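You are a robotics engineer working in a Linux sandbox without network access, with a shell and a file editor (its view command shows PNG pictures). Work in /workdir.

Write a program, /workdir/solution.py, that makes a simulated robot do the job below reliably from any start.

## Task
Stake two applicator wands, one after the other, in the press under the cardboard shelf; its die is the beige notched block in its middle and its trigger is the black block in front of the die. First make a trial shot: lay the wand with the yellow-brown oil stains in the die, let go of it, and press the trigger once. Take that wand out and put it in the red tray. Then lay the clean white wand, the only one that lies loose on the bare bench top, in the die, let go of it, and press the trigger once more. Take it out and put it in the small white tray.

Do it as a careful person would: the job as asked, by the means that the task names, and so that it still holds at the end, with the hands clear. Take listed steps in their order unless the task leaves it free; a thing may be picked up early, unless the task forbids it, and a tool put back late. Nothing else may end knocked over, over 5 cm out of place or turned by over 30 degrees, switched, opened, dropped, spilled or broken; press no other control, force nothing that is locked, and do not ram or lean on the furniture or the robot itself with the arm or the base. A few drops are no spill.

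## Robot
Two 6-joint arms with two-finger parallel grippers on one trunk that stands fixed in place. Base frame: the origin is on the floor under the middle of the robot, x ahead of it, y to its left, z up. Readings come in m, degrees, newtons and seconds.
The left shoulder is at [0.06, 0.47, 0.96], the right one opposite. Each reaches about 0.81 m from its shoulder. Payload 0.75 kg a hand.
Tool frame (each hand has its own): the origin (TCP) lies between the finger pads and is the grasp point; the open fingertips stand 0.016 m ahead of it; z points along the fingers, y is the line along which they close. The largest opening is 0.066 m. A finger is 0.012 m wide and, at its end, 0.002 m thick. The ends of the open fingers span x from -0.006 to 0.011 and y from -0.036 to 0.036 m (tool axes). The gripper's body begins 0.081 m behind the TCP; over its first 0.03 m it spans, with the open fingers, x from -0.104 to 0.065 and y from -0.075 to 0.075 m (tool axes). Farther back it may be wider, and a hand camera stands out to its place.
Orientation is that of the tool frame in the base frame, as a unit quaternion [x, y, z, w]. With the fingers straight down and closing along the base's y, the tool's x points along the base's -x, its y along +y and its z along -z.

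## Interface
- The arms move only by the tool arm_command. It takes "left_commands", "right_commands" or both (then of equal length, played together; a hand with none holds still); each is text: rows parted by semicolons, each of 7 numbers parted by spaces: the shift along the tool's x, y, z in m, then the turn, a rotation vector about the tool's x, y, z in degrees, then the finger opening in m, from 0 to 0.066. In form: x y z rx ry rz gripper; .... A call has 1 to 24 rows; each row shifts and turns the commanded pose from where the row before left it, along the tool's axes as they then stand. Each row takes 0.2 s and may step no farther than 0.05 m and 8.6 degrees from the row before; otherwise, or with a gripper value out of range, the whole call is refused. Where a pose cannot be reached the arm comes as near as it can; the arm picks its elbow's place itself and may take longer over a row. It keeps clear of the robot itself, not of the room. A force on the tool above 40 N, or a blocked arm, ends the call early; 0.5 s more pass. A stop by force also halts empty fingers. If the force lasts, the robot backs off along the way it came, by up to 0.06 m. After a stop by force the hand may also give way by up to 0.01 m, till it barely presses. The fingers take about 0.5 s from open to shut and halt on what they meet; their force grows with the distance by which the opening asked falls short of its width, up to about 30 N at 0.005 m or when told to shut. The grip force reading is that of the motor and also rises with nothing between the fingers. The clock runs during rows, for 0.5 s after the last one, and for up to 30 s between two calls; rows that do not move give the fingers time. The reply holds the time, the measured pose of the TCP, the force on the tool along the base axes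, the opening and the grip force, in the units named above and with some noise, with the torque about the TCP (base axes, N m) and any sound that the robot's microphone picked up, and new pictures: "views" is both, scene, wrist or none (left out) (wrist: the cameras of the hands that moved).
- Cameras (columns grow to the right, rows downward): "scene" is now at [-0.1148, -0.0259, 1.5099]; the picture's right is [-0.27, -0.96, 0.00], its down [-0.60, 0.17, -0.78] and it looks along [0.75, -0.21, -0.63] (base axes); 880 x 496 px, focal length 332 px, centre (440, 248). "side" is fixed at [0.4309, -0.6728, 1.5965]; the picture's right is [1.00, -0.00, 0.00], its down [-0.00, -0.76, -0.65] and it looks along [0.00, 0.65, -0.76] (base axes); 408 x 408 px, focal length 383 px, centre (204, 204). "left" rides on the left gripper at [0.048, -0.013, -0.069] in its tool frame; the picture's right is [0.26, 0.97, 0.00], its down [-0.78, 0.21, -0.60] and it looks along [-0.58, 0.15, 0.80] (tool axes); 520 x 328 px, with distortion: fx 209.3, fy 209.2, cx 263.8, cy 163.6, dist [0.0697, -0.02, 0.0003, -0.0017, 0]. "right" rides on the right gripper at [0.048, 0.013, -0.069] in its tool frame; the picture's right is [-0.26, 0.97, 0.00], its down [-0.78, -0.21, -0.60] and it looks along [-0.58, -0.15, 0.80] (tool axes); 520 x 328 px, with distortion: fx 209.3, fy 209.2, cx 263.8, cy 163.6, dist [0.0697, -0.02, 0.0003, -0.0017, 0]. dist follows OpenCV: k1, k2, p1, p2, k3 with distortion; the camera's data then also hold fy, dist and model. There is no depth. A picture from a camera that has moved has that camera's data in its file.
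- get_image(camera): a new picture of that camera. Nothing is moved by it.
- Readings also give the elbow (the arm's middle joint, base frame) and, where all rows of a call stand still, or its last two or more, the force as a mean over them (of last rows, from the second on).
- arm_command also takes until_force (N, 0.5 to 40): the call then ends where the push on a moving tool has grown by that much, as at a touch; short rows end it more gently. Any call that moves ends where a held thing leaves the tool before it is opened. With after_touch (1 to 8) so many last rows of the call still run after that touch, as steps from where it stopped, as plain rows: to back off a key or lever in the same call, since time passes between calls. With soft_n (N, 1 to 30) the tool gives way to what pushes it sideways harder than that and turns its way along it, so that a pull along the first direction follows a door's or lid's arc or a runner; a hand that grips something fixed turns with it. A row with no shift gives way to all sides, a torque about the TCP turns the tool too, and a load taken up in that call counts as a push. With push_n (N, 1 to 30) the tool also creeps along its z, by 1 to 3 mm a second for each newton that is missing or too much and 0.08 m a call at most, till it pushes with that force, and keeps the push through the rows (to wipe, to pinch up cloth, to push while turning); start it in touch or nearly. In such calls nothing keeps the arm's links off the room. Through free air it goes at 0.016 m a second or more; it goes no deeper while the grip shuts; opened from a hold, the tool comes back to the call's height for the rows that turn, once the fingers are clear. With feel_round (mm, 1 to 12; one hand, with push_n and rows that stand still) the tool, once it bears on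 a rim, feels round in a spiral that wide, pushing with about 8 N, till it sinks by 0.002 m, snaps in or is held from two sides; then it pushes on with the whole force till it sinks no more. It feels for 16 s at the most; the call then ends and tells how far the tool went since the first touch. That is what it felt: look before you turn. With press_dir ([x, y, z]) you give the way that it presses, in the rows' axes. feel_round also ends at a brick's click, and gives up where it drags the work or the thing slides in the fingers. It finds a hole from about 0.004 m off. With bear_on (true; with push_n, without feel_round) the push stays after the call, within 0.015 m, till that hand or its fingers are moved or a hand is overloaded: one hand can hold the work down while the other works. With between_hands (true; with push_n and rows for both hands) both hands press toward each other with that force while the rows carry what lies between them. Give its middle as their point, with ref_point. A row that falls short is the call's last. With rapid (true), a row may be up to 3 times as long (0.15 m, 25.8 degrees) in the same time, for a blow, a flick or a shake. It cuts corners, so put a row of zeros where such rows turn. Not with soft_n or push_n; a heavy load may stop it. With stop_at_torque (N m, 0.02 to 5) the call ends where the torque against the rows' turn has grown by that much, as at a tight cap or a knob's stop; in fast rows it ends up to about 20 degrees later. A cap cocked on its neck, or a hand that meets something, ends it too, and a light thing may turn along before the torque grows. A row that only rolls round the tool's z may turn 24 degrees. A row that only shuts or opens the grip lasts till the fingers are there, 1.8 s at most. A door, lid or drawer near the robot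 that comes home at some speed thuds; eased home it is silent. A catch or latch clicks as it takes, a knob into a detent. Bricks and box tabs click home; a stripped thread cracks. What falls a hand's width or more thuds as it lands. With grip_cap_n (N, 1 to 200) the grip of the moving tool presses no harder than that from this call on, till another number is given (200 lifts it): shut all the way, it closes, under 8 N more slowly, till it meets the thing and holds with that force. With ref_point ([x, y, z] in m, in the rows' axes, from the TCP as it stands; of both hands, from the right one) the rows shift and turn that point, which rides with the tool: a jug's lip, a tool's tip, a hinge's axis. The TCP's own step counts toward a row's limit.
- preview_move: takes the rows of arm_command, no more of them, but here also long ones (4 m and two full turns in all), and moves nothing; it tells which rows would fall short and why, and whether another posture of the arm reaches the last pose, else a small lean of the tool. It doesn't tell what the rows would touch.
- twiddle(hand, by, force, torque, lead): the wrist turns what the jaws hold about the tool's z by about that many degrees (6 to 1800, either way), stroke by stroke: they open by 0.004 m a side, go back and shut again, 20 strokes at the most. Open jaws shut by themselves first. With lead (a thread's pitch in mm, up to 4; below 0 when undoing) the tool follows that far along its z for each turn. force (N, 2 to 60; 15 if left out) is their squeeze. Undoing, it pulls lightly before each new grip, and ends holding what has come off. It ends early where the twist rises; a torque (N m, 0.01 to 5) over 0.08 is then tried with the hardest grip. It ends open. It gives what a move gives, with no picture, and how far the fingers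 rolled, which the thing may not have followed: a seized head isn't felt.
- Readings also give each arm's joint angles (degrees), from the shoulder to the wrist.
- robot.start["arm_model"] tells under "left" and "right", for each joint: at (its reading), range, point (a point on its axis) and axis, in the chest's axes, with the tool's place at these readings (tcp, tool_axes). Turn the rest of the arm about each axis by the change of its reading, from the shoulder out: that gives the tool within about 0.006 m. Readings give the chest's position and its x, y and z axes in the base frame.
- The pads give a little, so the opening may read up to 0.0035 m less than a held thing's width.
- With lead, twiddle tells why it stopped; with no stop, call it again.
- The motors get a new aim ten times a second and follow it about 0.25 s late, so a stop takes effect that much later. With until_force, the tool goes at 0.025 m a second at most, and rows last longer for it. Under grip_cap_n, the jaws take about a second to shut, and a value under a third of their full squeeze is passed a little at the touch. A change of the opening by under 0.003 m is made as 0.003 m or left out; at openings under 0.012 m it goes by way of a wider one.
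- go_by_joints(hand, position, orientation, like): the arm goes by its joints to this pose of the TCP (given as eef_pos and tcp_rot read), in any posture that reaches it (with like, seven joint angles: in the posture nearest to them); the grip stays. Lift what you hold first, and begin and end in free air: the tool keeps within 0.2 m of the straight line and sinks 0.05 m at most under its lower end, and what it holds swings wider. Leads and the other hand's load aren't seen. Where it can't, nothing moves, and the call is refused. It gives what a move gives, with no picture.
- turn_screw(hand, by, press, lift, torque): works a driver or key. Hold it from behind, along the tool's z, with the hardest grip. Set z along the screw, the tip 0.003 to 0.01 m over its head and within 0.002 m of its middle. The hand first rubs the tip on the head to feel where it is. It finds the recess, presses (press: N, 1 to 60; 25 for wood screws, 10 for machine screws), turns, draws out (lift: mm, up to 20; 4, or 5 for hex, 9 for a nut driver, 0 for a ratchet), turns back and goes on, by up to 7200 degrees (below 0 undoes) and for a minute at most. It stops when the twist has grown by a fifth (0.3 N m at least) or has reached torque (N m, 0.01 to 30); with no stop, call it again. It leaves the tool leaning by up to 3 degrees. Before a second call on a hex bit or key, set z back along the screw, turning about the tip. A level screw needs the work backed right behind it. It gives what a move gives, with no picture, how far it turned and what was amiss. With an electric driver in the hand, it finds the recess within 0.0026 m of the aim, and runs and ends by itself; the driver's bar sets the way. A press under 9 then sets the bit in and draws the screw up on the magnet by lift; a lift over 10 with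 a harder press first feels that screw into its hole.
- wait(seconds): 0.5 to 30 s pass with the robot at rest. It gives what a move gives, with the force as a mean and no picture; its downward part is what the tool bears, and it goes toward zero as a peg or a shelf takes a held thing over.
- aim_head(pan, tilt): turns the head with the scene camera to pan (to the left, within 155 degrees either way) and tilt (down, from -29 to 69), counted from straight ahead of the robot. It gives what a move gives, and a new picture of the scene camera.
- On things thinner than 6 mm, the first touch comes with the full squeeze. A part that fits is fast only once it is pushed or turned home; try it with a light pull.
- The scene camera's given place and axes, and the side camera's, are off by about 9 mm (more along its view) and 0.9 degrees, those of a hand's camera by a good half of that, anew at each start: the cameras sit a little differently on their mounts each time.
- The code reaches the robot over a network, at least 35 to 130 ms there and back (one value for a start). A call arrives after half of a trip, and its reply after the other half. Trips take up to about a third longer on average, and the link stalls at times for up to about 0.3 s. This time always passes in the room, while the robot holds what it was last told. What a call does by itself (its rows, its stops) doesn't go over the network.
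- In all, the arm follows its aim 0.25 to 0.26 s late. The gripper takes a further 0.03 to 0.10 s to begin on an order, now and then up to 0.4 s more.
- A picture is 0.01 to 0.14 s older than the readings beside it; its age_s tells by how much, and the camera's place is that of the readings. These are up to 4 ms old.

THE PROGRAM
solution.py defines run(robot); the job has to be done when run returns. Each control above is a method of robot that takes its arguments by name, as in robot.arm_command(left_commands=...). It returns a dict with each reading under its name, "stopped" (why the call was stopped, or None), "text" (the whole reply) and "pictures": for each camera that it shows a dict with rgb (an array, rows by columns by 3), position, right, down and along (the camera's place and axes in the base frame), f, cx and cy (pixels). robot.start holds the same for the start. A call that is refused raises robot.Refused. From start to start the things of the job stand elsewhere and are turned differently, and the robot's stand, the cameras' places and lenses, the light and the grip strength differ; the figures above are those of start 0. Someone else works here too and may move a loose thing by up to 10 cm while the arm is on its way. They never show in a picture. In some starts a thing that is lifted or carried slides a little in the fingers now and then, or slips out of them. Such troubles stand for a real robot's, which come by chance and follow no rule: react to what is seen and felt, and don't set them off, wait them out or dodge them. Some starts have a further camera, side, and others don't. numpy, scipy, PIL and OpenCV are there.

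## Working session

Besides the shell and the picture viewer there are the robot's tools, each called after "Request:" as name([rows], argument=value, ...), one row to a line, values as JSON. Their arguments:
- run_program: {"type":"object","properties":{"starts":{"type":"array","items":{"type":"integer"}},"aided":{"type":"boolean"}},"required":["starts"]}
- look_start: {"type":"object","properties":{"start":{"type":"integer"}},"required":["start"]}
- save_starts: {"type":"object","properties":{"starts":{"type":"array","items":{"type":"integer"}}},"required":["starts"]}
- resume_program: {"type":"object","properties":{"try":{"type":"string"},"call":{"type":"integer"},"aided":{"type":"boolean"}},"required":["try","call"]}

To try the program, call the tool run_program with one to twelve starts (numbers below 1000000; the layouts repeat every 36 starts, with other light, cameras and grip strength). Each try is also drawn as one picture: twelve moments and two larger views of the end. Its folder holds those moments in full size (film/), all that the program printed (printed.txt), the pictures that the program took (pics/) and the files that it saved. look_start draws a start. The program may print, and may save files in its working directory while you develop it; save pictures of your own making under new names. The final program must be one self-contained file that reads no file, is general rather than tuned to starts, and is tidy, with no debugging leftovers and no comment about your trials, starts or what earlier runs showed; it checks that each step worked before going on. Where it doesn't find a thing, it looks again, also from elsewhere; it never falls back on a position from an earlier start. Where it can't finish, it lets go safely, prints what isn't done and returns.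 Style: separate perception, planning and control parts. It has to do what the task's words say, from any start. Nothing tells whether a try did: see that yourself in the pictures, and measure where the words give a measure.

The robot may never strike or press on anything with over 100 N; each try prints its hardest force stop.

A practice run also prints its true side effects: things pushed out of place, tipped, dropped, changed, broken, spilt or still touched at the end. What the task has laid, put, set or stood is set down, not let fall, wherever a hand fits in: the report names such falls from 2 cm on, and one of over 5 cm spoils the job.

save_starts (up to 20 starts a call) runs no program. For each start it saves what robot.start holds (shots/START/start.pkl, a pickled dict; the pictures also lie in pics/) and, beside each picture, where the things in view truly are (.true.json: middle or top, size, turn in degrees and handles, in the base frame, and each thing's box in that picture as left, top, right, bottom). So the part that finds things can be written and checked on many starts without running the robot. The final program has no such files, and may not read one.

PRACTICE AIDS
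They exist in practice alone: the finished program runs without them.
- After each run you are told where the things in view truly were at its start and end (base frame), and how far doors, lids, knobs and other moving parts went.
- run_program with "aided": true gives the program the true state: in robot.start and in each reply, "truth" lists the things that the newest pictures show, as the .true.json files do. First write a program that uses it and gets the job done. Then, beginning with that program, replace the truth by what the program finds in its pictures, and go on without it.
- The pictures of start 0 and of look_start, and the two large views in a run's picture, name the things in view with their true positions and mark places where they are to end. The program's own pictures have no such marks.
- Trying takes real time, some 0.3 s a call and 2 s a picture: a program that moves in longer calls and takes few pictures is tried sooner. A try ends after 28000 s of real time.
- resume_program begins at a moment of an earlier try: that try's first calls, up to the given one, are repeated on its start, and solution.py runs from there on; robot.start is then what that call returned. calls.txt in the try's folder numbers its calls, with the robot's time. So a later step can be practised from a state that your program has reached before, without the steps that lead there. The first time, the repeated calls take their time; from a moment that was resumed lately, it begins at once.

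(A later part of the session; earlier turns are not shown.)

```bash
cd /workdir; ls; ls src; wc -l src/*; cat mk.sh; cat src/1_geometry.py
```

```text
ba0.py
ba1.py
ba2.py
body.py
ck.py
core0.py
crop.py
dev.py
devwrap.py
dv.py
exp1.py
exp2.py
exp3.py
fing.py
fr.py
jl.py
kin.py
lib0.py
lib1.py
mk.sh
mkres.py
mont.py
pics
pv.py
runs
shots
solution.py
src
start0
t1.py
t2.py
t3.py
t4.py
t5.py
t6.py
t7.py
tmp
tools_dump.py
tri.py
1_geometry.py
2_perception.py
3_planning.py
4_control.py
5_task.py
  127 src/1_geometry.py
  381 src/2_perception.py
  197 src/3_planning.py
   75 src/4_control.py
  287 src/5_task.py
 1067 total
#!/bin/bash
cd /workdir; cat src/[1-5]_*.py > solution.py; [ "$1" = final ] || cat devwrap.py >> solution.py; [ -n "$2" ] && cat $2 >> solution.py; python3 -c "import solution" && python3 -m pyflakes solution.py 2>/dev/null; wc -l solution.py
"""Stake two applicator wands in the press and sort them into their trays.

The parts, in order: geometry, perception, planning, control, the job.

Lengths are in metres and angles in radians unless said otherwise; poses are 4 x 4 matrices.
The station frame is fixed to the press: its origin lies on the bench top under the middle of
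a laid wand's body, x runs along the die's notch towards the shelf, y to the left and z up.
A wand's frame sits in the middle of its cap, with x towards the tip.
"""
import functools
import itertools
from collections import namedtuple

import cv2
import numpy as np
from numpy.linalg import inv, norm
from scipy.spatial.transform import Rotation

# ======================================================================================
# Geometry
# ======================================================================================
MM = 0.001
DEG = np.pi / 180
SHOULDER = {"left": np.array([0.06, 0.47, 0.96]), "right": np.array([0.06, -0.47, 0.96])}
UPPER_ARM, FOREARM, HAND = 0.3059, 0.3, 0.1997
WIDE_OPEN = 0.066


def frame(rotation=np.eye(3), position=(0, 0, 0)):
    pose = np.eye(4)
    pose[:3, :3], pose[:3, 3] = rotation, position
    return pose


def shift(x=0.0, y=0.0, z=0.0):
    return frame(position=(x, y, z))


def rot_x(angle):
    c, s = np.cos(angle), np.sin(angle)
    return np.array([[1, 0, 0], [0, c, -s], [0, s, c]])


def rot_y(angle):
    c, s = np.cos(angle), np.sin(angle)
    return np.array([[c, 0, s], [0, 1, 0], [-s, 0, c]])


def rot_z(angle):
    c, s = np.cos(angle), np.sin(angle)
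    return np.array([[c, -s, 0], [s, c, 0], [0, 0, 1]])


def nudge(step):
    """The pose of a shift (three numbers) and a rotation vector (three more)."""
    return frame(cv2.Rodrigues(np.array(step[3:], float))[0], step[:3])


def step_of(pose):
    return np.r_[pose[:3, 3], Rotation.from_matrix(pose[:3, :3]).as_rotvec()]


def transform(pose, points):
    return np.asarray(points) @ pose[:3, :3].T + pose[:3, 3]


def heading(pose):
    return np.arctan2(pose[1, 0], pose[0, 0])


def wrap(angle):
    return (angle + np.pi) % (2 * np.pi) - np.pi


def attitude(yaw, pitch=0.0, roll=0.0):
    """Fingers down with the camera towards yaw, then pointing forward by pitch, left by roll."""
    return rot_z(yaw) @ rot_x(roll) @ rot_y(-pitch) @ np.diag([1.0, -1.0, -1.0])


def forward(side, joints):
    """The tool's pose in the base frame for azimuth, shoulder, elbow, roll, bend and spin."""
    upper = rot_z(joints[0]) @ rot_y(joints[1])
    fore = upper @ rot_y(joints[2])
    tool = fore @ rot_z(joints[3]) @ rot_y(joints[4]) @ rot_z(joints[5])
    return frame(tool, SHOULDER[side] + UPPER_ARM * upper[:, 2] + FOREARM * fore[:, 2]
                 + HAND * tool[:, 2])


def inverse(side, pose):
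    """The joint angles for a pose in the base frame; the elbow is straight if it is too far."""
    wrist = pose[:3, 3] - HAND * pose[:3, 2] - SHOULDER[side]
    reach = norm(wrist)
    cosine = (reach ** 2 - UPPER_ARM ** 2 - FOREARM ** 2) / (2 * UPPER_ARM * FOREARM)
    elbow = np.arccos(np.clip(cosine, -1, 1))
    azimuth = np.arctan2(wrist[1], wrist[0])
    shoulder = np.arccos(wrist[2] / reach) - np.arctan2(
        FOREARM * np.sin(elbow), UPPER_ARM + FOREARM * np.cos(elbow))
    hand = (rot_z(azimuth) @ rot_y(shoulder + elbow)).T @ pose[:3, :3]
    return np.array([azimuth, shoulder, elbow, np.arctan2(hand[1, 2], hand[0, 2]),
                     np.arccos(np.clip(hand[2, 2], -1, 1)), np.arctan2(hand[2, 1], -hand[2, 0])])


def read_pose(reply, side):
    return frame(Rotation.from_quat(reply[side + "_tcp_rot"]).as_matrix(), reply[side + "_eef_pos"])


# The shapes of the things. Boxes are given as x from, x to, y from, y to, z from, z to.
DIE = MM * np.array([
    [16.8, 34.9, 4.0, 24.5, 10.4, 51.0],
    [16.8, 34.9, -12.7, -4.0, 10.4, 51.0],
    [16.8, 34.9, -29.0, -17.2, 10.4, 51.0],
    [16.8, 34.9, -54.5, -34.6, 10.4, 51.0],
    [16.8, 34.9, -54.5, 24.5, 10.4, 44.1]])
TRIGGER = MM * np.array([-23.1, 1.5, -35.9, 12.0, 10.4, 37.0])
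BACK_STOP = MM * np.array([51.3, 57.1, -37.6, 5.7, 11.2, 66.0])
BRACKETS = MM * np.array([[4.5, 51.5, 62.4, 85.7, 12.1, 78.3], [4.5, 51.5, -115.9, -91.8, 12.1, 78.3]])

CAP_RADIUS, CAP_HALF = 9 * MM, 10 * MM
STEM_PROFILE = MM * np.array([[10, 2.9], [44, 2.6], [52, 2.5], [65.5, 0.9]])  # x, radius
WAND_TIP = 66 * MM
TRAY_FLOOR = 3 * MM

FINGER_END = 15.7 * MM                  # tool z of the fingers' ends
FINGER_SPAN = (-1.2 * MM, 8.5 * MM)     # tool x of the ends' lower and upper corner
FINGER_FLARE = (-0.36, 0.2)             # how those two edges run out in x, per length
FINGER_GAPE, FINGER_SWELL = 0.1, 0.44   # how the inner and the outer face run out in y
FINGER_THICKNESS = 2 * MM
```

```bash
cd /workdir; cat src/2_perception.py
```

```text
# ======================================================================================
# Perception: outlines of known shapes are fitted to the edges in the hand cameras' pictures
# ======================================================================================
def along(start, end, spacing):
    """Points on a straight edge, without its ends, each with the edge's direction."""
    start, run = np.array(start), np.subtract(end, start)
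    count = max(2, int(norm(run) / spacing))
    share = (np.arange(count) + 1) / (count + 1)
    return np.c_[start + np.outer(share, run), np.tile(run / norm(run), (count, 1))]


class BlockShape:
    """A body made of boxes."""
    contrast = 10.0

    def __init__(self, boxes):
        self.low, self.high = boxes[:, 0::2], boxes[:, 1::2]
        self.level = np.median(self.high[:, 2])
        edges = []
        for box, axis in itertools.product(boxes.reshape(-1, 3, 2), range(3)):
            across = [a for a in range(3) if a != axis]
            sides = list(itertools.product((0, 1), repeat=2))
            probes = np.zeros((4, 3))
            probes[:, across] = (np.array(sides) - 0.5) * 0.2 * MM
            for side in sides:
                ends = box.T.copy()
                ends[:, across] = box[across, side]
                edge = along(*ends, np.ptp(box, axis=1).min() / 15 + MM)
                near = edge[:, None, None, :3] + probes[:, None]
                filled = ((near > self.low) & (near < self.high)).all(3).any(2).sum(1)
                edges.append(edge[filled % 2 == 1])
        self.all_edges = np.vstack(edges)

    def edges(self, eye):
        points = self.all_edges[:, None, :3]
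        cuts = np.array([self.low + 2e-5 - points, self.high - 2e-5 - points]) / (eye - points)
        enter, leave = cuts.min(0).max(2), cuts.max(0).min(2)
        return self.all_edges[~((enter < leave) & (leave > 0)).any(1)]


class WandShape:
    """A cup-like cap with a thin stem and a pointed tip. The outline has the wand on its left."""
    contrast = 4.0
    level = 0.0

    def edges(self, eye):
        facing, distance = np.arctan2(eye[2], eye[1]), np.hypot(eye[1], eye[2])

        def surface(x, radius, turn):
            return x, radius * np.cos(facing + turn), radius * np.sin(facing + turn)

        def outline(profile):
            lines = []
            for sign, piece in itertools.product((1, -1), zip(profile, profile[1:])):
                ends = [surface(x, r, sign * np.arccos(min(r / distance, 1))) for x, r in piece]
                lines.append(along(*ends[::sign], 1.5 * MM))
            return np.vstack(lines)

        edges = [outline([(-CAP_HALF + MM, CAP_RADIUS), (CAP_HALF, CAP_RADIUS)])]
        for x in (-CAP_HALF, CAP_HALF):
            whole = eye[0] / x > 1
            turns = np.arange(-175, 180, 10) * DEG if whole else np.arange(-65, 70, 10) * DEG
            rim = np.array([surface(x, CAP_RADIUS, t) + surface(0, -np.sign(x), t + np.pi / 2) for t in turns])
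            edges.append(rim[np.abs(turns) < 155 * DEG] if x > 0 else rim)
        stem = outline(STEM_PROFILE)
        edges.append(stem[stem[:, 0] > CAP_HALF + max(CAP_HALF - eye[0], 0) * CAP_RADIUS / distance])
        edges.append(np.tile(surface(WAND_TIP, 0, 0) + surface(0, 1, np.pi / 2), (3, 1)))
        return np.vstack(edges)

    @staticmethod
    def hulls():
        """Clouds of points round the cap and round the stem."""
        ring = np.array([(0, np.cos(t), np.sin(t)) for t in np.arange(0, 360, 30) * DEG])
        cap = [ring * CAP_RADIUS + (x, 0, 0) for x in (-CAP_HALF, 0, CAP_HALF)]
        stem = [ring[::3] * np.interp(x, *STEM_PROFILE.T) + (x, 0, 0)
                for x in np.linspace(CAP_HALF, WAND_TIP, 12)]
        return [np.vstack(cap), np.vstack(stem)]


class TrayShape:
    """An open tray, known by its rim."""
    contrast = 5.0

    def __init__(self, name, length, width, height):
        self.name, self.half, self.level = name, np.array([length, width]) / 2, height
        corners = [np.r_[(self.half - inset) * corner, height]
                   for inset in (0.3 * MM, 3 * MM) for corner in ((1, 1), (-1, 1), (-1, -1), (1, -1))]
        sides = [along(corners[k], corners[k // 4 * 4 + (k + 1) % 4], 4 * MM) for k in range(8)]
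        self.rim = np.vstack([side[2:-2] for side in sides])

    def edges(self, eye):
        return self.rim


class FingerShape:
    """The two fingers at some opening, in the tool frame."""
    contrast = 8.0
    level = FINGER_END

    def __init__(self, opening):
        self.opening = opening

    def corner(self, upper, outer, back):
        """A corner of the cross section of the finger on the +y side, that far from its end."""
        y = FINGER_THICKNESS + FINGER_SWELL * back if outer else FINGER_GAPE * back
        return np.array([FINGER_SPAN[upper] + FINGER_FLARE[upper] * back, self.opening / 2 + y,
                         FINGER_END - back])

    def edges(self, eye):
        one = np.vstack([along(self.corner(1, 1, 0), self.corner(1, 1, 28 * MM), MM),
                         along(self.corner(1, 0, 0), self.corner(0, 0, 0), MM / 2),
                         along(self.corner(0, 0, 0), self.corner(0, 0, 35 * MM), MM)])
        return np.vstack([one, one * (1, -1, 1, 1, -1, 1)])

    def hulls(self, backs=(0, 20 * MM, 40 * MM, 60 * MM)):
        one = np.array([self.corner(*k) for k in itertools.product((0, 1), (0, 1), backs)])
        return [one, one * (1, -1, 1)]


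BRIGHT_AND_YELLOW = np.array([[0.33, 1.0], [0.34, 0.5], [0.33, -1.5]])
PRESS = BlockShape(np.vstack([DIE, TRIGGER, BACK_STOP, BRACKETS]))
WAND = WandShape()
RED_TRAY = TrayShape("red tray", 0.150, 0.110, 0.035)
WHITE_TRAY = TrayShape("white tray", 0.125, 0.080, 0.020)


def in_sight(shape, eye):
    """A shape's edge points as an eye sees them, thinned out where they look crowded."""
    edges = shape.edges(eye)
    rays = edges[:, :3] - eye
    spread = norm(np.cross(rays, edges[:, 3:]), axis=1) / norm(rays, axis=1)
    return edges[np.diff(np.floor(np.cumsum(np.minimum(spread * 1.2, 1))), prepend=0) > 0]


def flatten(shape, rotation, eye, cell):
    """Some edge points of a turned shape, with the cells and normals (as complex numbers)
    at which the eye sees them against the shape's level plane."""
    edges = in_sight(shape, eye @ rotation)
    edges = edges[::1 + len(edges) // 130]
    flat = []
    for points in (edges[:, :3], edges[:, :3] + 1e-4 * edges[:, 3:]):
        rays = points @ rotation.T - eye
        flat.append((eye + rays * ((shape.level - eye[2]) / rays[:, 2:]))[:, :2] / cell)
    normals = np.exp(1j * np.angle((flat[1] - flat[0]) @ (1j, -1)))
    return edges, flat[0].clip(-250, 250).round().astype(int), np.complex64(normals)


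def edge_match(edges, slopes):
    """How well the picture's slopes (by edge point, place and colour) lie across an outline."""
    return (slopes.real ** 2 - slopes.imag ** 2).mean(0).sum(1)


def wand_match(edges, slopes):
    """How well both a cap and a stem stand out on all sides, as brighter, yellower or darker."""
    slopes = np.concatenate([slopes, -slopes[..., :1]], 2)
    inward = slopes.real - np.abs(slopes.imag)

    def stands_out(*parts):
        means = np.array([inward[part].sum(0) / max(part.sum(), 1) for part in parts])
        return (0.8 * means.min(0) + 0.2 * means.mean(0)).max(1).clip(0)

    x, lengthwise, side = edges[:, 0], np.abs(edges[:, 3]) > 0.5, edges[:, 3] > 0
    cap, stem = lengthwise & (x < CAP_HALF), lengthwise & (x > CAP_HALF) & (x < 50 * MM)
    rear = ~lengthwise & (x < 0) & (edges[:, 2] > 0)
    return np.sqrt(stands_out(cap & side, cap & ~side, rear) * stands_out(stem & side, stem & ~side))


def spread(extent, step):
    """Values from -extent to extent, about a step apart."""
    count = round(extent / step)
    return np.linspace(-extent, extent, 2 * count + 1) if count else np.zeros(1)


def gradients(image, blur):
    smooth = cv2.GaussianBlur(image.astype(np.float32), (0, 0), blur)
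    return cv2.Sobel(smooth, -1, 1, 0) / 8, cv2.Sobel(smooth, -1, 0, 1) / 8


def sample(image, pixels):
    pixels = pixels.astype(np.float32)
    return cv2.remap(image, pixels[..., 0], pixels[..., 1], cv2.INTER_CUBIC,
                     borderMode=cv2.BORDER_REPLICATE)


class View:
    """A hand camera's picture with the readings that go with it. Poses here are the camera's."""

    def __init__(self, reply, side):
        data = reply["pictures"][side]
        self.rgb = np.asarray(data["rgb"])
        self.focal = np.array([data["f"], data.get("fy", data["f"])])
        self.centre = np.array([data["cx"], data["cy"]])
        self.lens = data.get("dist", np.zeros(5))
        self.joints = inverse(side, read_pose(reply, side))
        self.fingers = FingerShape(reply[side + "_opening"])
        self.slopes = gradients(self.rgb, 0.8)
        self.uncover()

    def project(self, points):
        x, y = np.moveaxis(points[..., :2] / np.maximum(points[..., 2:], MM), -1, 0).clip(-4, 4)
        k1, k2, p1, p2 = self.lens[:4]
        r2 = np.minimum(x * x + y * y, 3)
        gain = 1 + r2 * (k1 + r2 * k2)
        return np.stack([x * gain + 2 * p1 * x * y + p2 * (r2 + 2 * x * x),
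                         y * gain + 2 * p2 * x * y + p1 * (r2 + 2 * y * y)], -1) * self.focal + self.centre

    def uncover(self):
        self.hidden = np.zeros(self.rgb.shape[:2], np.uint8)

    def cover(self, shape, pose):
        """Leave out what this shape hides."""
        for hull in shape.hulls():
            outline = cv2.convexHull(self.project(transform(pose, hull)).round().astype(np.int32))
            cv2.fillConvexPoly(self.hidden, outline, 1)
            cv2.polylines(self.hidden, [outline], True, 1, 5)

    def shows(self, points, unhidden=True):
        pixels = self.project(points).round().astype(int)
        inside = ((pixels > 2) & (pixels < np.subtract(self.rgb.shape[1::-1], 3))).all(-1)
        return inside & ~(unhidden & self.hidden[pixels[..., 1] * inside, pixels[..., 0] * inside].astype(bool))

    def colours(self, points):
        return sample(self.rgb, self.project(points)[None])[0].astype(float)

    def outline(self, shape, pose):
        """A shape's edge points that are in sight, their pixels, and the normals there."""
        edges = in_sight(shape, inv(pose)[:3, 3])
        edges = edges[self.shows(transform(pose, edges[:, :3]))]
        pixels = self.project(transform(pose, edges[:, :3]))
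        runs = self.project(transform(pose, edges[:, :3] + 1e-4 * edges[:, 3:])) - pixels
        return edges[:, :3], pixels, runs[:, ::-1] * (-1, 1) / (norm(runs, axis=1)[:, None] + 1e-12)

    def snap(self, pixels, normals, radius, contrast):
        """The picture's nearest clear edge along each normal, and how clear it is (0 to 1)."""
        if not len(pixels):
            return pixels, np.zeros(0)
        steps = np.arange(-radius - 0.25, radius + 0.3, 0.25)
        lines = pixels[:, None] + normals[:, None] * steps[:, None]
        du, dv = (sample(slope, lines) for slope in self.slopes)
        nu, nv = normals.T[:, :, None, None]
        across, askew = norm(du * nu + dv * nv, axis=2), norm(du * nv - dv * nu, axis=2)
        peak = (across[:, 1:-1] >= across[:, 2:]) & (across[:, 1:-1] > across[:, :-2])
        strength = np.pad(np.where(peak, (across - askew)[:, 1:-1], 0), ((0, 0), (1, 1)))
        best = np.argmax(np.minimum(strength, 2 * contrast) * np.exp(-(steps / radius) ** 2), 1)
        rows = np.arange(len(pixels))
        return lines[rows, best], np.clip((strength[rows, best] - 1) / (contrast - 1), 0, 1)

    def search(self, shape, pose, span, turns=(0.0,), lifts=(0.0,), count=1, match=edge_match,
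               allowed=None):
        """The scores and poses of the best matches among shifts in the shape's plane, turns, lifts."""
        tiles = np.ceil(np.divide(span, 0.25 * norm(pose[:3, 3]))).astype(int)
        half = np.divide(span, tiles)
        found = []
        for i, j, lift in itertools.product(*(range(1 - n, n, 2) for n in tiles), lifts):
            found += self._search_tile(shape, pose, np.r_[half * (i, j), lift], half, turns, match, allowed)
        chosen = []
        for score, place in sorted(found, key=lambda item: -item[0]):
            if len(chosen) < count and all(norm(place[:2, 3] - other[:2, 3]) > 10 * MM
                                           or place[:3, 0] @ other[:3, 0] < 0.8 for _, other in chosen):
                chosen.append((score, place))
        return [(score, pose @ place) for score, place in chosen]

    def _search_tile(self, shape, pose, middle, half, turns, match, allowed):
        """Slide the outline over a part of the picture that is redrawn as from above."""
        eye = inv(pose)[:3, 3] - middle
        if transform(pose, middle)[2] < 0.4 * norm(eye):
            return []
        cell = norm(eye) / self.focal[0]
        outlines = [flatten(shape, rot_z(turn), eye, cell) for turn in turns]
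        rim = max(np.abs(cells).max() for _, cells, _ in outlines) + 1
        xs, ys = (np.arange(-n, n + 1) * cell for n in (half / cell + rim + 1).astype(int))
        plane = np.stack(np.broadcast_arrays(xs, ys[:, None], shape.level), -1) + middle
        places = plane[rim:-rim:2, rim:-rim:2] - (0, 0, shape.level)
        usable = self.shows(transform(pose, places), False) & (allowed is None or allowed(places))
        if not usable.any():
            return []
        points = transform(pose, plane)
        dx, dy = gradients(sample(self.rgb, self.project(points)) @ BRIGHT_AND_YELLOW, 1.3)
        gain = self.shows(points)[..., None] / np.sqrt(dx * dx + dy * dy + 10)
        field = np.complex64((dx + 1j * dy) * gain)
        rows, columns = 2 * np.array(np.nonzero(usable)) + rim
        found = []
        for turn, (edge_points, cells, normals) in zip(turns, outlines):
            slopes = field[rows + cells[:, 1:], columns + cells[:, :1]] * normals.conj()[:, None, None]
            scores = match(edge_points, slopes)
            found.append((scores.max(), frame(rot_z(turn), places[usable][scores.argmax()])))
        return found


Fit = namedtuple("Fit", "quality state covariance anchors")
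OFFSETS, SWAY, MOUNT, STATION, LYING, HELD = (slice(k, k + 6) for k in range(0, 36, 6))
SWAY_SPREAD = 0.25 * DEG


class Estimator:
    """A Kalman filter for one arm and what its camera sees.

    Its state holds the errors of the joint readings (a lasting part, and a sway that changes
    with the posture) and small corrections to four anchor poses: the camera's mount on the
    tool, the station in the base frame, a thing that lies in the station, and a held wand.
    """

    def __init__(self, side, start):
        self.side = side
        self.state, self.covariance = np.zeros(36), np.eye(36)
        self.covariance[OFFSETS, OFFSETS] = np.diag(np.array([1.2, 1.2, 1.2, 2.5, 2.5, 3.5]) * DEG) ** 2
        self.covariance[SWAY, SWAY] = np.eye(6) * SWAY_SPREAD ** 2
        self.anchors = {block.start: np.eye(4) for block in (MOUNT, STATION, LYING, HELD)}
        self.last_joints = inverse(side, read_pose(start, side))
        data = start["pictures"][side]
        axes = Rotation.from_matrix(np.array([data["right"], data["down"], data["along"]]).T)
        self.set(MOUNT, inv(read_pose(start, side)) @ frame(axes.as_matrix(), data["position"]),
                 (5, 5, 5, 0.4, 0.4, 0.4))

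    def set(self, block, pose, spread):
        """Begin anew for one pose; the spread is in millimetres and degrees, in its own axes."""
        self.anchors = {**self.anchors, block.start: pose}
        self.state, self.covariance = self.state.copy(), self.covariance.copy()
        self.state[block] = self.covariance[block] = self.covariance[:, block] = 0
        self.covariance[block, block] = np.diag(np.multiply(spread, [MM] * 3 + [DEG] * 3)) ** 2

    def pose(self, block, state=None):
        return self.anchors[block.start] @ nudge((self.state if state is None else state)[block])

    def tool(self, joints, state=None):
        """Where the tool truly is in the station at these joint readings."""
        state = self.state if state is None else state
        return inv(self.pose(STATION, state)) @ forward(self.side, joints + state[OFFSETS] + state[SWAY])

    def joints(self, tool):
        """The joint readings that put the tool at this pose in the station."""
        return inverse(self.side, self.pose(STATION) @ tool) - self.state[OFFSETS] - self.state[SWAY]

    def seen(self, view, block, state=None):
        """The pose in the camera of the fingers (MOUNT), the press (STATION) or a thing."""
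        camera = self.pose(MOUNT, state)
        if block in (STATION, LYING):
            camera = self.tool(view.joints, state) @ camera
        return inv(camera) @ self.pose(block, state) if block in (LYING, HELD) else inv(camera)

    def advance(self, view):
        """Let the sway fade with the way that the arm has come since the last picture."""
        keep = np.exp(-0.005 - norm(view.joints - self.last_joints) / (40 * DEG))
        fade = np.ones(36)
        fade[SWAY] = keep
        self.state, self.covariance = self.state * fade, self.covariance * np.outer(fade, fade)
        self.covariance[SWAY, SWAY] += np.eye(6) * (1 - keep ** 2) * SWAY_SPREAD ** 2
        self.last_joints = view.joints

    def fit(self, view, shape, block, guess=None):
        """Fit a shape's outline, from a guess of its pose in the camera. Nothing is kept yet."""
        state, prior = self.state.copy(), inv(self.covariance)
        for radius in ([] if guess is None else [0, 0]) + [5, 3, 2, 1.5, 1.5]:
            pose = self.seen(view, block, state) if radius else guess
            points, pixels, normals = view.outline(shape, pose)
            if len(points) < 20:
                return Fit(0.0, self.state, self.covariance, self.anchors)
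            clear = np.ones(len(points))
            if radius:
                pixels, clear = view.snap(pixels, normals, radius, shape.contrast)

            def misses(trial):
                found = view.project(transform(self.seen(view, block, trial), points))
                return ((found - pixels) * normals).sum(1)

            miss = misses(state)
            slopes = np.array([misses(state + step) - miss for step in np.eye(36) * 1e-6]).T / 1e-6
            for _ in range(3):
                weight = clear / (1 + (miss / max(0.5, radius / 4)) ** 2) if radius else clear
                information = prior + slopes.T * weight @ slopes
                step = -np.linalg.solve(information, slopes.T @ (weight * miss) + prior @ (state - self.state))
                state, miss = state + step, miss + slopes @ step
        return Fit(np.mean(clear * (np.abs(miss) < 0.8)), state, inv(information), self.anchors)

    def snapshot(self):
        return Fit(0.0, self.state, self.covariance, self.anchors)

    def keep(self, fit):
        _, self.state, self.covariance, self.anchors = fit
```

```bash
cd /workdir; cat src/3_planning.py
```

```text
# ======================================================================================
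# Planning: grips, stances and routes that the arm reaches with room to spare
# ======================================================================================
KEEP_OUT = np.vstack([DIE, TRIGGER, BACK_STOP, BRACKETS, MM * np.array([
    [-65, 900, -1200, 1200, -60, 0],                                  # bench top
    [-37, 130, -172, 143, 0, 10.7],                                   # base plate
    [-27, 60, 62, 211, 0, 26], [-27, 60, -237, -92, 0, 26],           # feet and bolts
    [4, 52, 87, 211, 0, 70], [4, 52, -237, -115, 0, 70],              # cylinders
    [35, 75, 90, 141, 0, 125], [35, 75, -169, -120, 0, 125],          # air fittings
    [-20, 52, 203, 213, 0, 65], [-20, 52, -239, -229, 0, 65],         # guards
    [-20, 4, 120, 211, 0, 43], [-20, 4, -237, -150, 0, 43],
    [72, 432, -265, 335, 125, 146], [115, 432, -265, 335, 146, 260],  # shelf and its load
    [72, 432, -237, 204, 0, 125], [72, 432, 204, 296, 0, 65],         # under the shelf
    [225, 300, -355, -265, 0, 70],                                    # air valve
    [-22, 22, 398, 442, 0, 32], [55, 210, 440, 550, 0, 45],           # odds and ends
    [-40, 150, 520, 710, 0, 220]])])                                  # fan
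HAND_BODY = MM * np.array([[-30, 30, -75, 75, -110, -81], [30, 70, -35, 35, -110, -60],
                           [-115, -30, -25, 25, -140, -92], [-35, 35, -35, 35, -230, -110]])
JOINT_RANGE = DEG * np.array([[-170, -85, 17, -170, 12, -171], [170, 78, 150, 170, 122, 171]])

LAID = shift(-17 * MM, 0, TRIGGER[5] + CAP_RADIUS)   # the stem in the notch, the cap on the trigger
BUTTON = np.array([-11 * MM, -24 * MM, TRIGGER[5]])  # where the trigger is free beside the cap
GRIP_DEPTH = 4.5 * MM                                # of the fingertips below the cap's axis
GRIP_GAP = 28 * MM                                   # the fingers' opening round a cap
SET_GAP = 2.5 * MM                                   # under a wand when it is let go
HOVER = 45 * MM

Plan = namedtuple("Plan", "hold set_down")


def skin(box, spacing=15 * MM):
    """Points on the faces of a box."""
    ranges = box.reshape(3, 2)
    points = np.array(list(itertools.product(*(np.linspace(a, b, 2 + int((b - a) / spacing))
                                               for a, b in ranges))))
    return points[(points[..., None] == ranges).any((1, 2))]


HAND_SKIN = np.vstack([skin(box) for box in HAND_BODY])
WAND_SKIN = np.vstack(WAND.hulls())


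@functools.lru_cache(maxsize=None)
def hand_points(opening):
    """Points on the hand, each with a margin that grows with its distance from the fingertips."""
    backs = MM * np.array([0, 3, 6, 10, 15, 20, 27, 35, 45, 55, 65, 80])
    fingers = np.vstack(FingerShape(opening).hulls(backs))
    fingers[:, 0] = fingers[:, 0].clip(-30 * MM, 30 * MM)
    points = np.vstack([fingers, HAND_SKIN])
    return points, 0.08 * norm(points[:, [0, 2]] - (0, FINGER_END), axis=1)


def distances(points, pose, boxes):
    """How far each point is from the nearest box (below zero inside one)."""
    local = transform(inv(pose), points)
    boxes = boxes[((boxes[:, 0::2] < local.max(0) + 0.03) & (boxes[:, 1::2] > local.min(0) - 0.03)).all(1)]
    outside = np.maximum(boxes[:, 0::2] - local[:, None], local[:, None] - boxes[:, 1::2])
    return (norm(outside.clip(0), axis=2) + outside.max(2).clip(max=0)).min(1, initial=0.03)


def tray_walls(tray):
    (x, y), (u, v) = tray.half, tray.half - 5 * MM
    return np.array([[u, x, -y, y, 0, tray.level], [-x, -u, -y, y, 0, tray.level],
                     [-x, x, v, y, 0, tray.level], [-x, x, -y, -v, 0, tray.level]])


def hold_of(pitch, reverse=False, depth=GRIP_DEPTH):
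    """A wand's pose in the tool when its cap is taken with the fingers leaning by pitch."""
    turn = attitude(0, pitch)
    spot = np.array([6 * MM * np.sin(pitch), 0, np.ptp(FINGER_SPAN) / 2 * abs(np.sin(pitch)) - depth])
    return inv(frame(rot_z(np.pi * reverse)) @ frame(turn, spot - turn @ (np.mean(FINGER_SPAN), 0, FINGER_END)))


def within_range(joints, grace=0.0):
    return bool(((joints > JOINT_RANGE[0] - grace) & (joints < JOINT_RANGE[1] + grace)).all())


def resting(spot, dip, height):
    """A wand's pose at a spot with its tip dipped and its lowest point at this height."""
    wand = spot @ frame(rot_y(dip))
    return shift(z=height - transform(wand, WAND_SKIN)[:, 2].min()) @ wand


def level(pose):
    return frame(rot_z(heading(pose)), pose[:3, 3])


class Planner:
    """Plans for one arm. All poses are in the station frame."""

    def __init__(self, estimator):
        self.estimator = estimator
        self.outward = 1 if estimator.side == "left" else -1
        self.obstacles = {"workplace": (np.eye(4), KEEP_OUT)}

    def reaches(self, tool):
        return within_range(self.estimator.joints(tool))

    def room(self, points, margins=0.0):
        return min((distances(points, *obstacle) - margins).min() for obstacle in self.obstacles.values())

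    def hand_room(self, tool, opening):
        points, margins = hand_points(round(opening, 3))
        return self.room(transform(tool, points), margins)

    def stance(self, wand, hold, least_room=0.0, most_roll=32):
        """The tool's pose with the least roll round a wand at which it can come down and rise again."""
        for roll in sorted(range(-most_roll, most_roll + 1, 2), key=abs):
            tool = wand @ frame(rot_x(roll * DEG)) @ inv(hold)
            above = [shift(z=height) @ tool for height in (0, HOVER, HOVER / 2)]
            if (all(self.reaches(pose) for pose in above)
                    and all(self.hand_room(pose, GRIP_GAP) > least_room for pose in above)):
                return tool
        return None

    def die_holds(self):
        """The holds with which this arm reaches the die best."""
        costs = {}
        for pitch in (30, 35, 25, 40, 20):
            tool = self.stance(LAID, hold_of(pitch * DEG), -8 * MM)
            if tool is not None:
                costs[pitch] = max(abs(tool[2, 1]), 0.1)
        return [hold_of(pitch * DEG) for pitch, cost in costs.items() if cost < min(costs.values()) + 0.04]

    def plan_pick(self, wand, holds):
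        """A hold for a lying wand and, if it is none of the wished ones, where to set it down anew."""
        for hold in holds:
            if self.stance(wand, hold, most_roll=10) is not None:
                return Plan(hold, None)
        others = [hold_of(pitch * DEG, reverse) for pitch in (10, 20, 0, -10, 30) for reverse in (False, True)]
        others = [hold for hold in others if self.stance(wand, hold, most_roll=12) is not None]
        spots = (spot for spot in self.bench_spots(wand) if self.stance(spot, holds[0], 3 * MM, 0) is not None)
        for spot, dip, hold in ((spot, dip, hold) for spot in spots for dip in (0, -10, -20) for hold in others):
            set_down = resting(spot, dip * DEG, SET_GAP)
            if self.stance(set_down, hold, 3 * MM, 8) is not None:
                return Plan(hold, set_down)
        return None

    def bench_spots(self, wand):
        """Poses for a wand on the free bench beside the press, the handiest first."""
        spots = [frame(rot_z(turn * DEG), (x, self.outward * y, CAP_RADIUS)) for turn in range(-75, 76, 15)
                 for x in (-0.03, -0.015, 0.0, 0.025) for y in np.arange(0.27, 0.45, 0.015)]
        spots = [spot for spot in spots if self.room(transform(shift(z=0.018) @ spot, WAND_SKIN)) > 17 * MM]
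        return sorted(spots, key=lambda spot: norm(spot[:2, 3] - wand[:2, 3]) + 0.03 * abs(heading(spot)))

    def tray_stance(self, tray, place, hold):
        """The tool's pose for laying a held wand down in a tray, as level and central as may be."""
        options = []
        for dip, turn, ahead, aside in itertools.product(
                (0, 8, 16, 24), range(0, 360, 15), (-30, -20, -10, 0), (0, -10, 10, -20, 20)):
            spot = level(place) @ frame(rot_z(turn * DEG)) @ shift(ahead * MM, aside * MM)
            wand = resting(spot, dip * DEG, TRAY_FLOOR + SET_GAP)
            spare = (tray.half - np.abs(transform(inv(place) @ wand, WAND_SKIN)[:, :2])).min()
            if spare > 12 * MM:
                options.append((dip * MM - min(spare, 25 * MM) + 0.01 * abs(heading(wand)), wand))
        for _, wand in sorted(options, key=lambda option: option[0]):
            tool = self.stance(wand, hold, 3 * MM, 12)
            if tool is not None:
                return tool
        return None

    def segment(self, start, goal):
        """Poses on a straight line, turning the way that the joints allow."""
        first, last = self.estimator.joints(start), self.estimator.joints(goal)
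        count = int(max(norm(goal[:3, 3] - start[:3, 3]) / 0.025, np.abs(last - first).max() / (8 * DEG))) + 1
        return [frame(self.estimator.tool(first + (last - first) * share)[:3, :3],
                      start[:3, 3] + (goal[:3, 3] - start[:3, 3]) * share)
                for share in np.arange(1, count) / count] + [goal]

    def route(self, start, goal, opening, hold=None):
        """A way through free air: straight if that has room, else over raised and drawn back poses."""
        def room(tool):
            wand_room = 1.0 if hold is None else self.room(transform(tool @ hold, WAND_SKIN))
            return min(self.hand_room(tool, opening), wand_room)

        def shortfall(tool):
            near_ends = [gap + 0.2 * norm(tool[:3, 3] - end[:3, 3]) - 4 * MM for gap, end in ends]
            return min(14 * MM, *near_ends) - room(tool)

        def raised(tool, height, limit=1.0):
            return frame(tool[:3, :3], (min(tool[0, 3], limit), tool[1, 3], max(tool[2, 3], height)))

        ends = [(room(start), start), (room(goal), goal)]
        best = (6 * MM, None)
        for height, limit in itertools.product((0.0, 0.09, 0.11, 0.14, 0.18, 0.24), (1.0, -0.02, -0.045, -0.08)):
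            corners = [start, raised(start, height), raised(start, height, limit),
                       raised(goal, height, limit), raised(goal, height), goal]
            path = [pose for leg in zip(corners, corners[1:]) if not np.allclose(*leg)
                    for pose in self.segment(*leg)] or [goal]
            joints = np.array([self.estimator.joints(pose) for pose in [start] + path])
            if np.abs(np.diff(joints, axis=0)).max() < 30 * DEG and within_range(joints[1:], 3 * DEG):
                best = min(best, (max(map(shortfall, path)), path), key=lambda option: option[0])
                if best[0] <= 0:
                    break
        return best[1]
```

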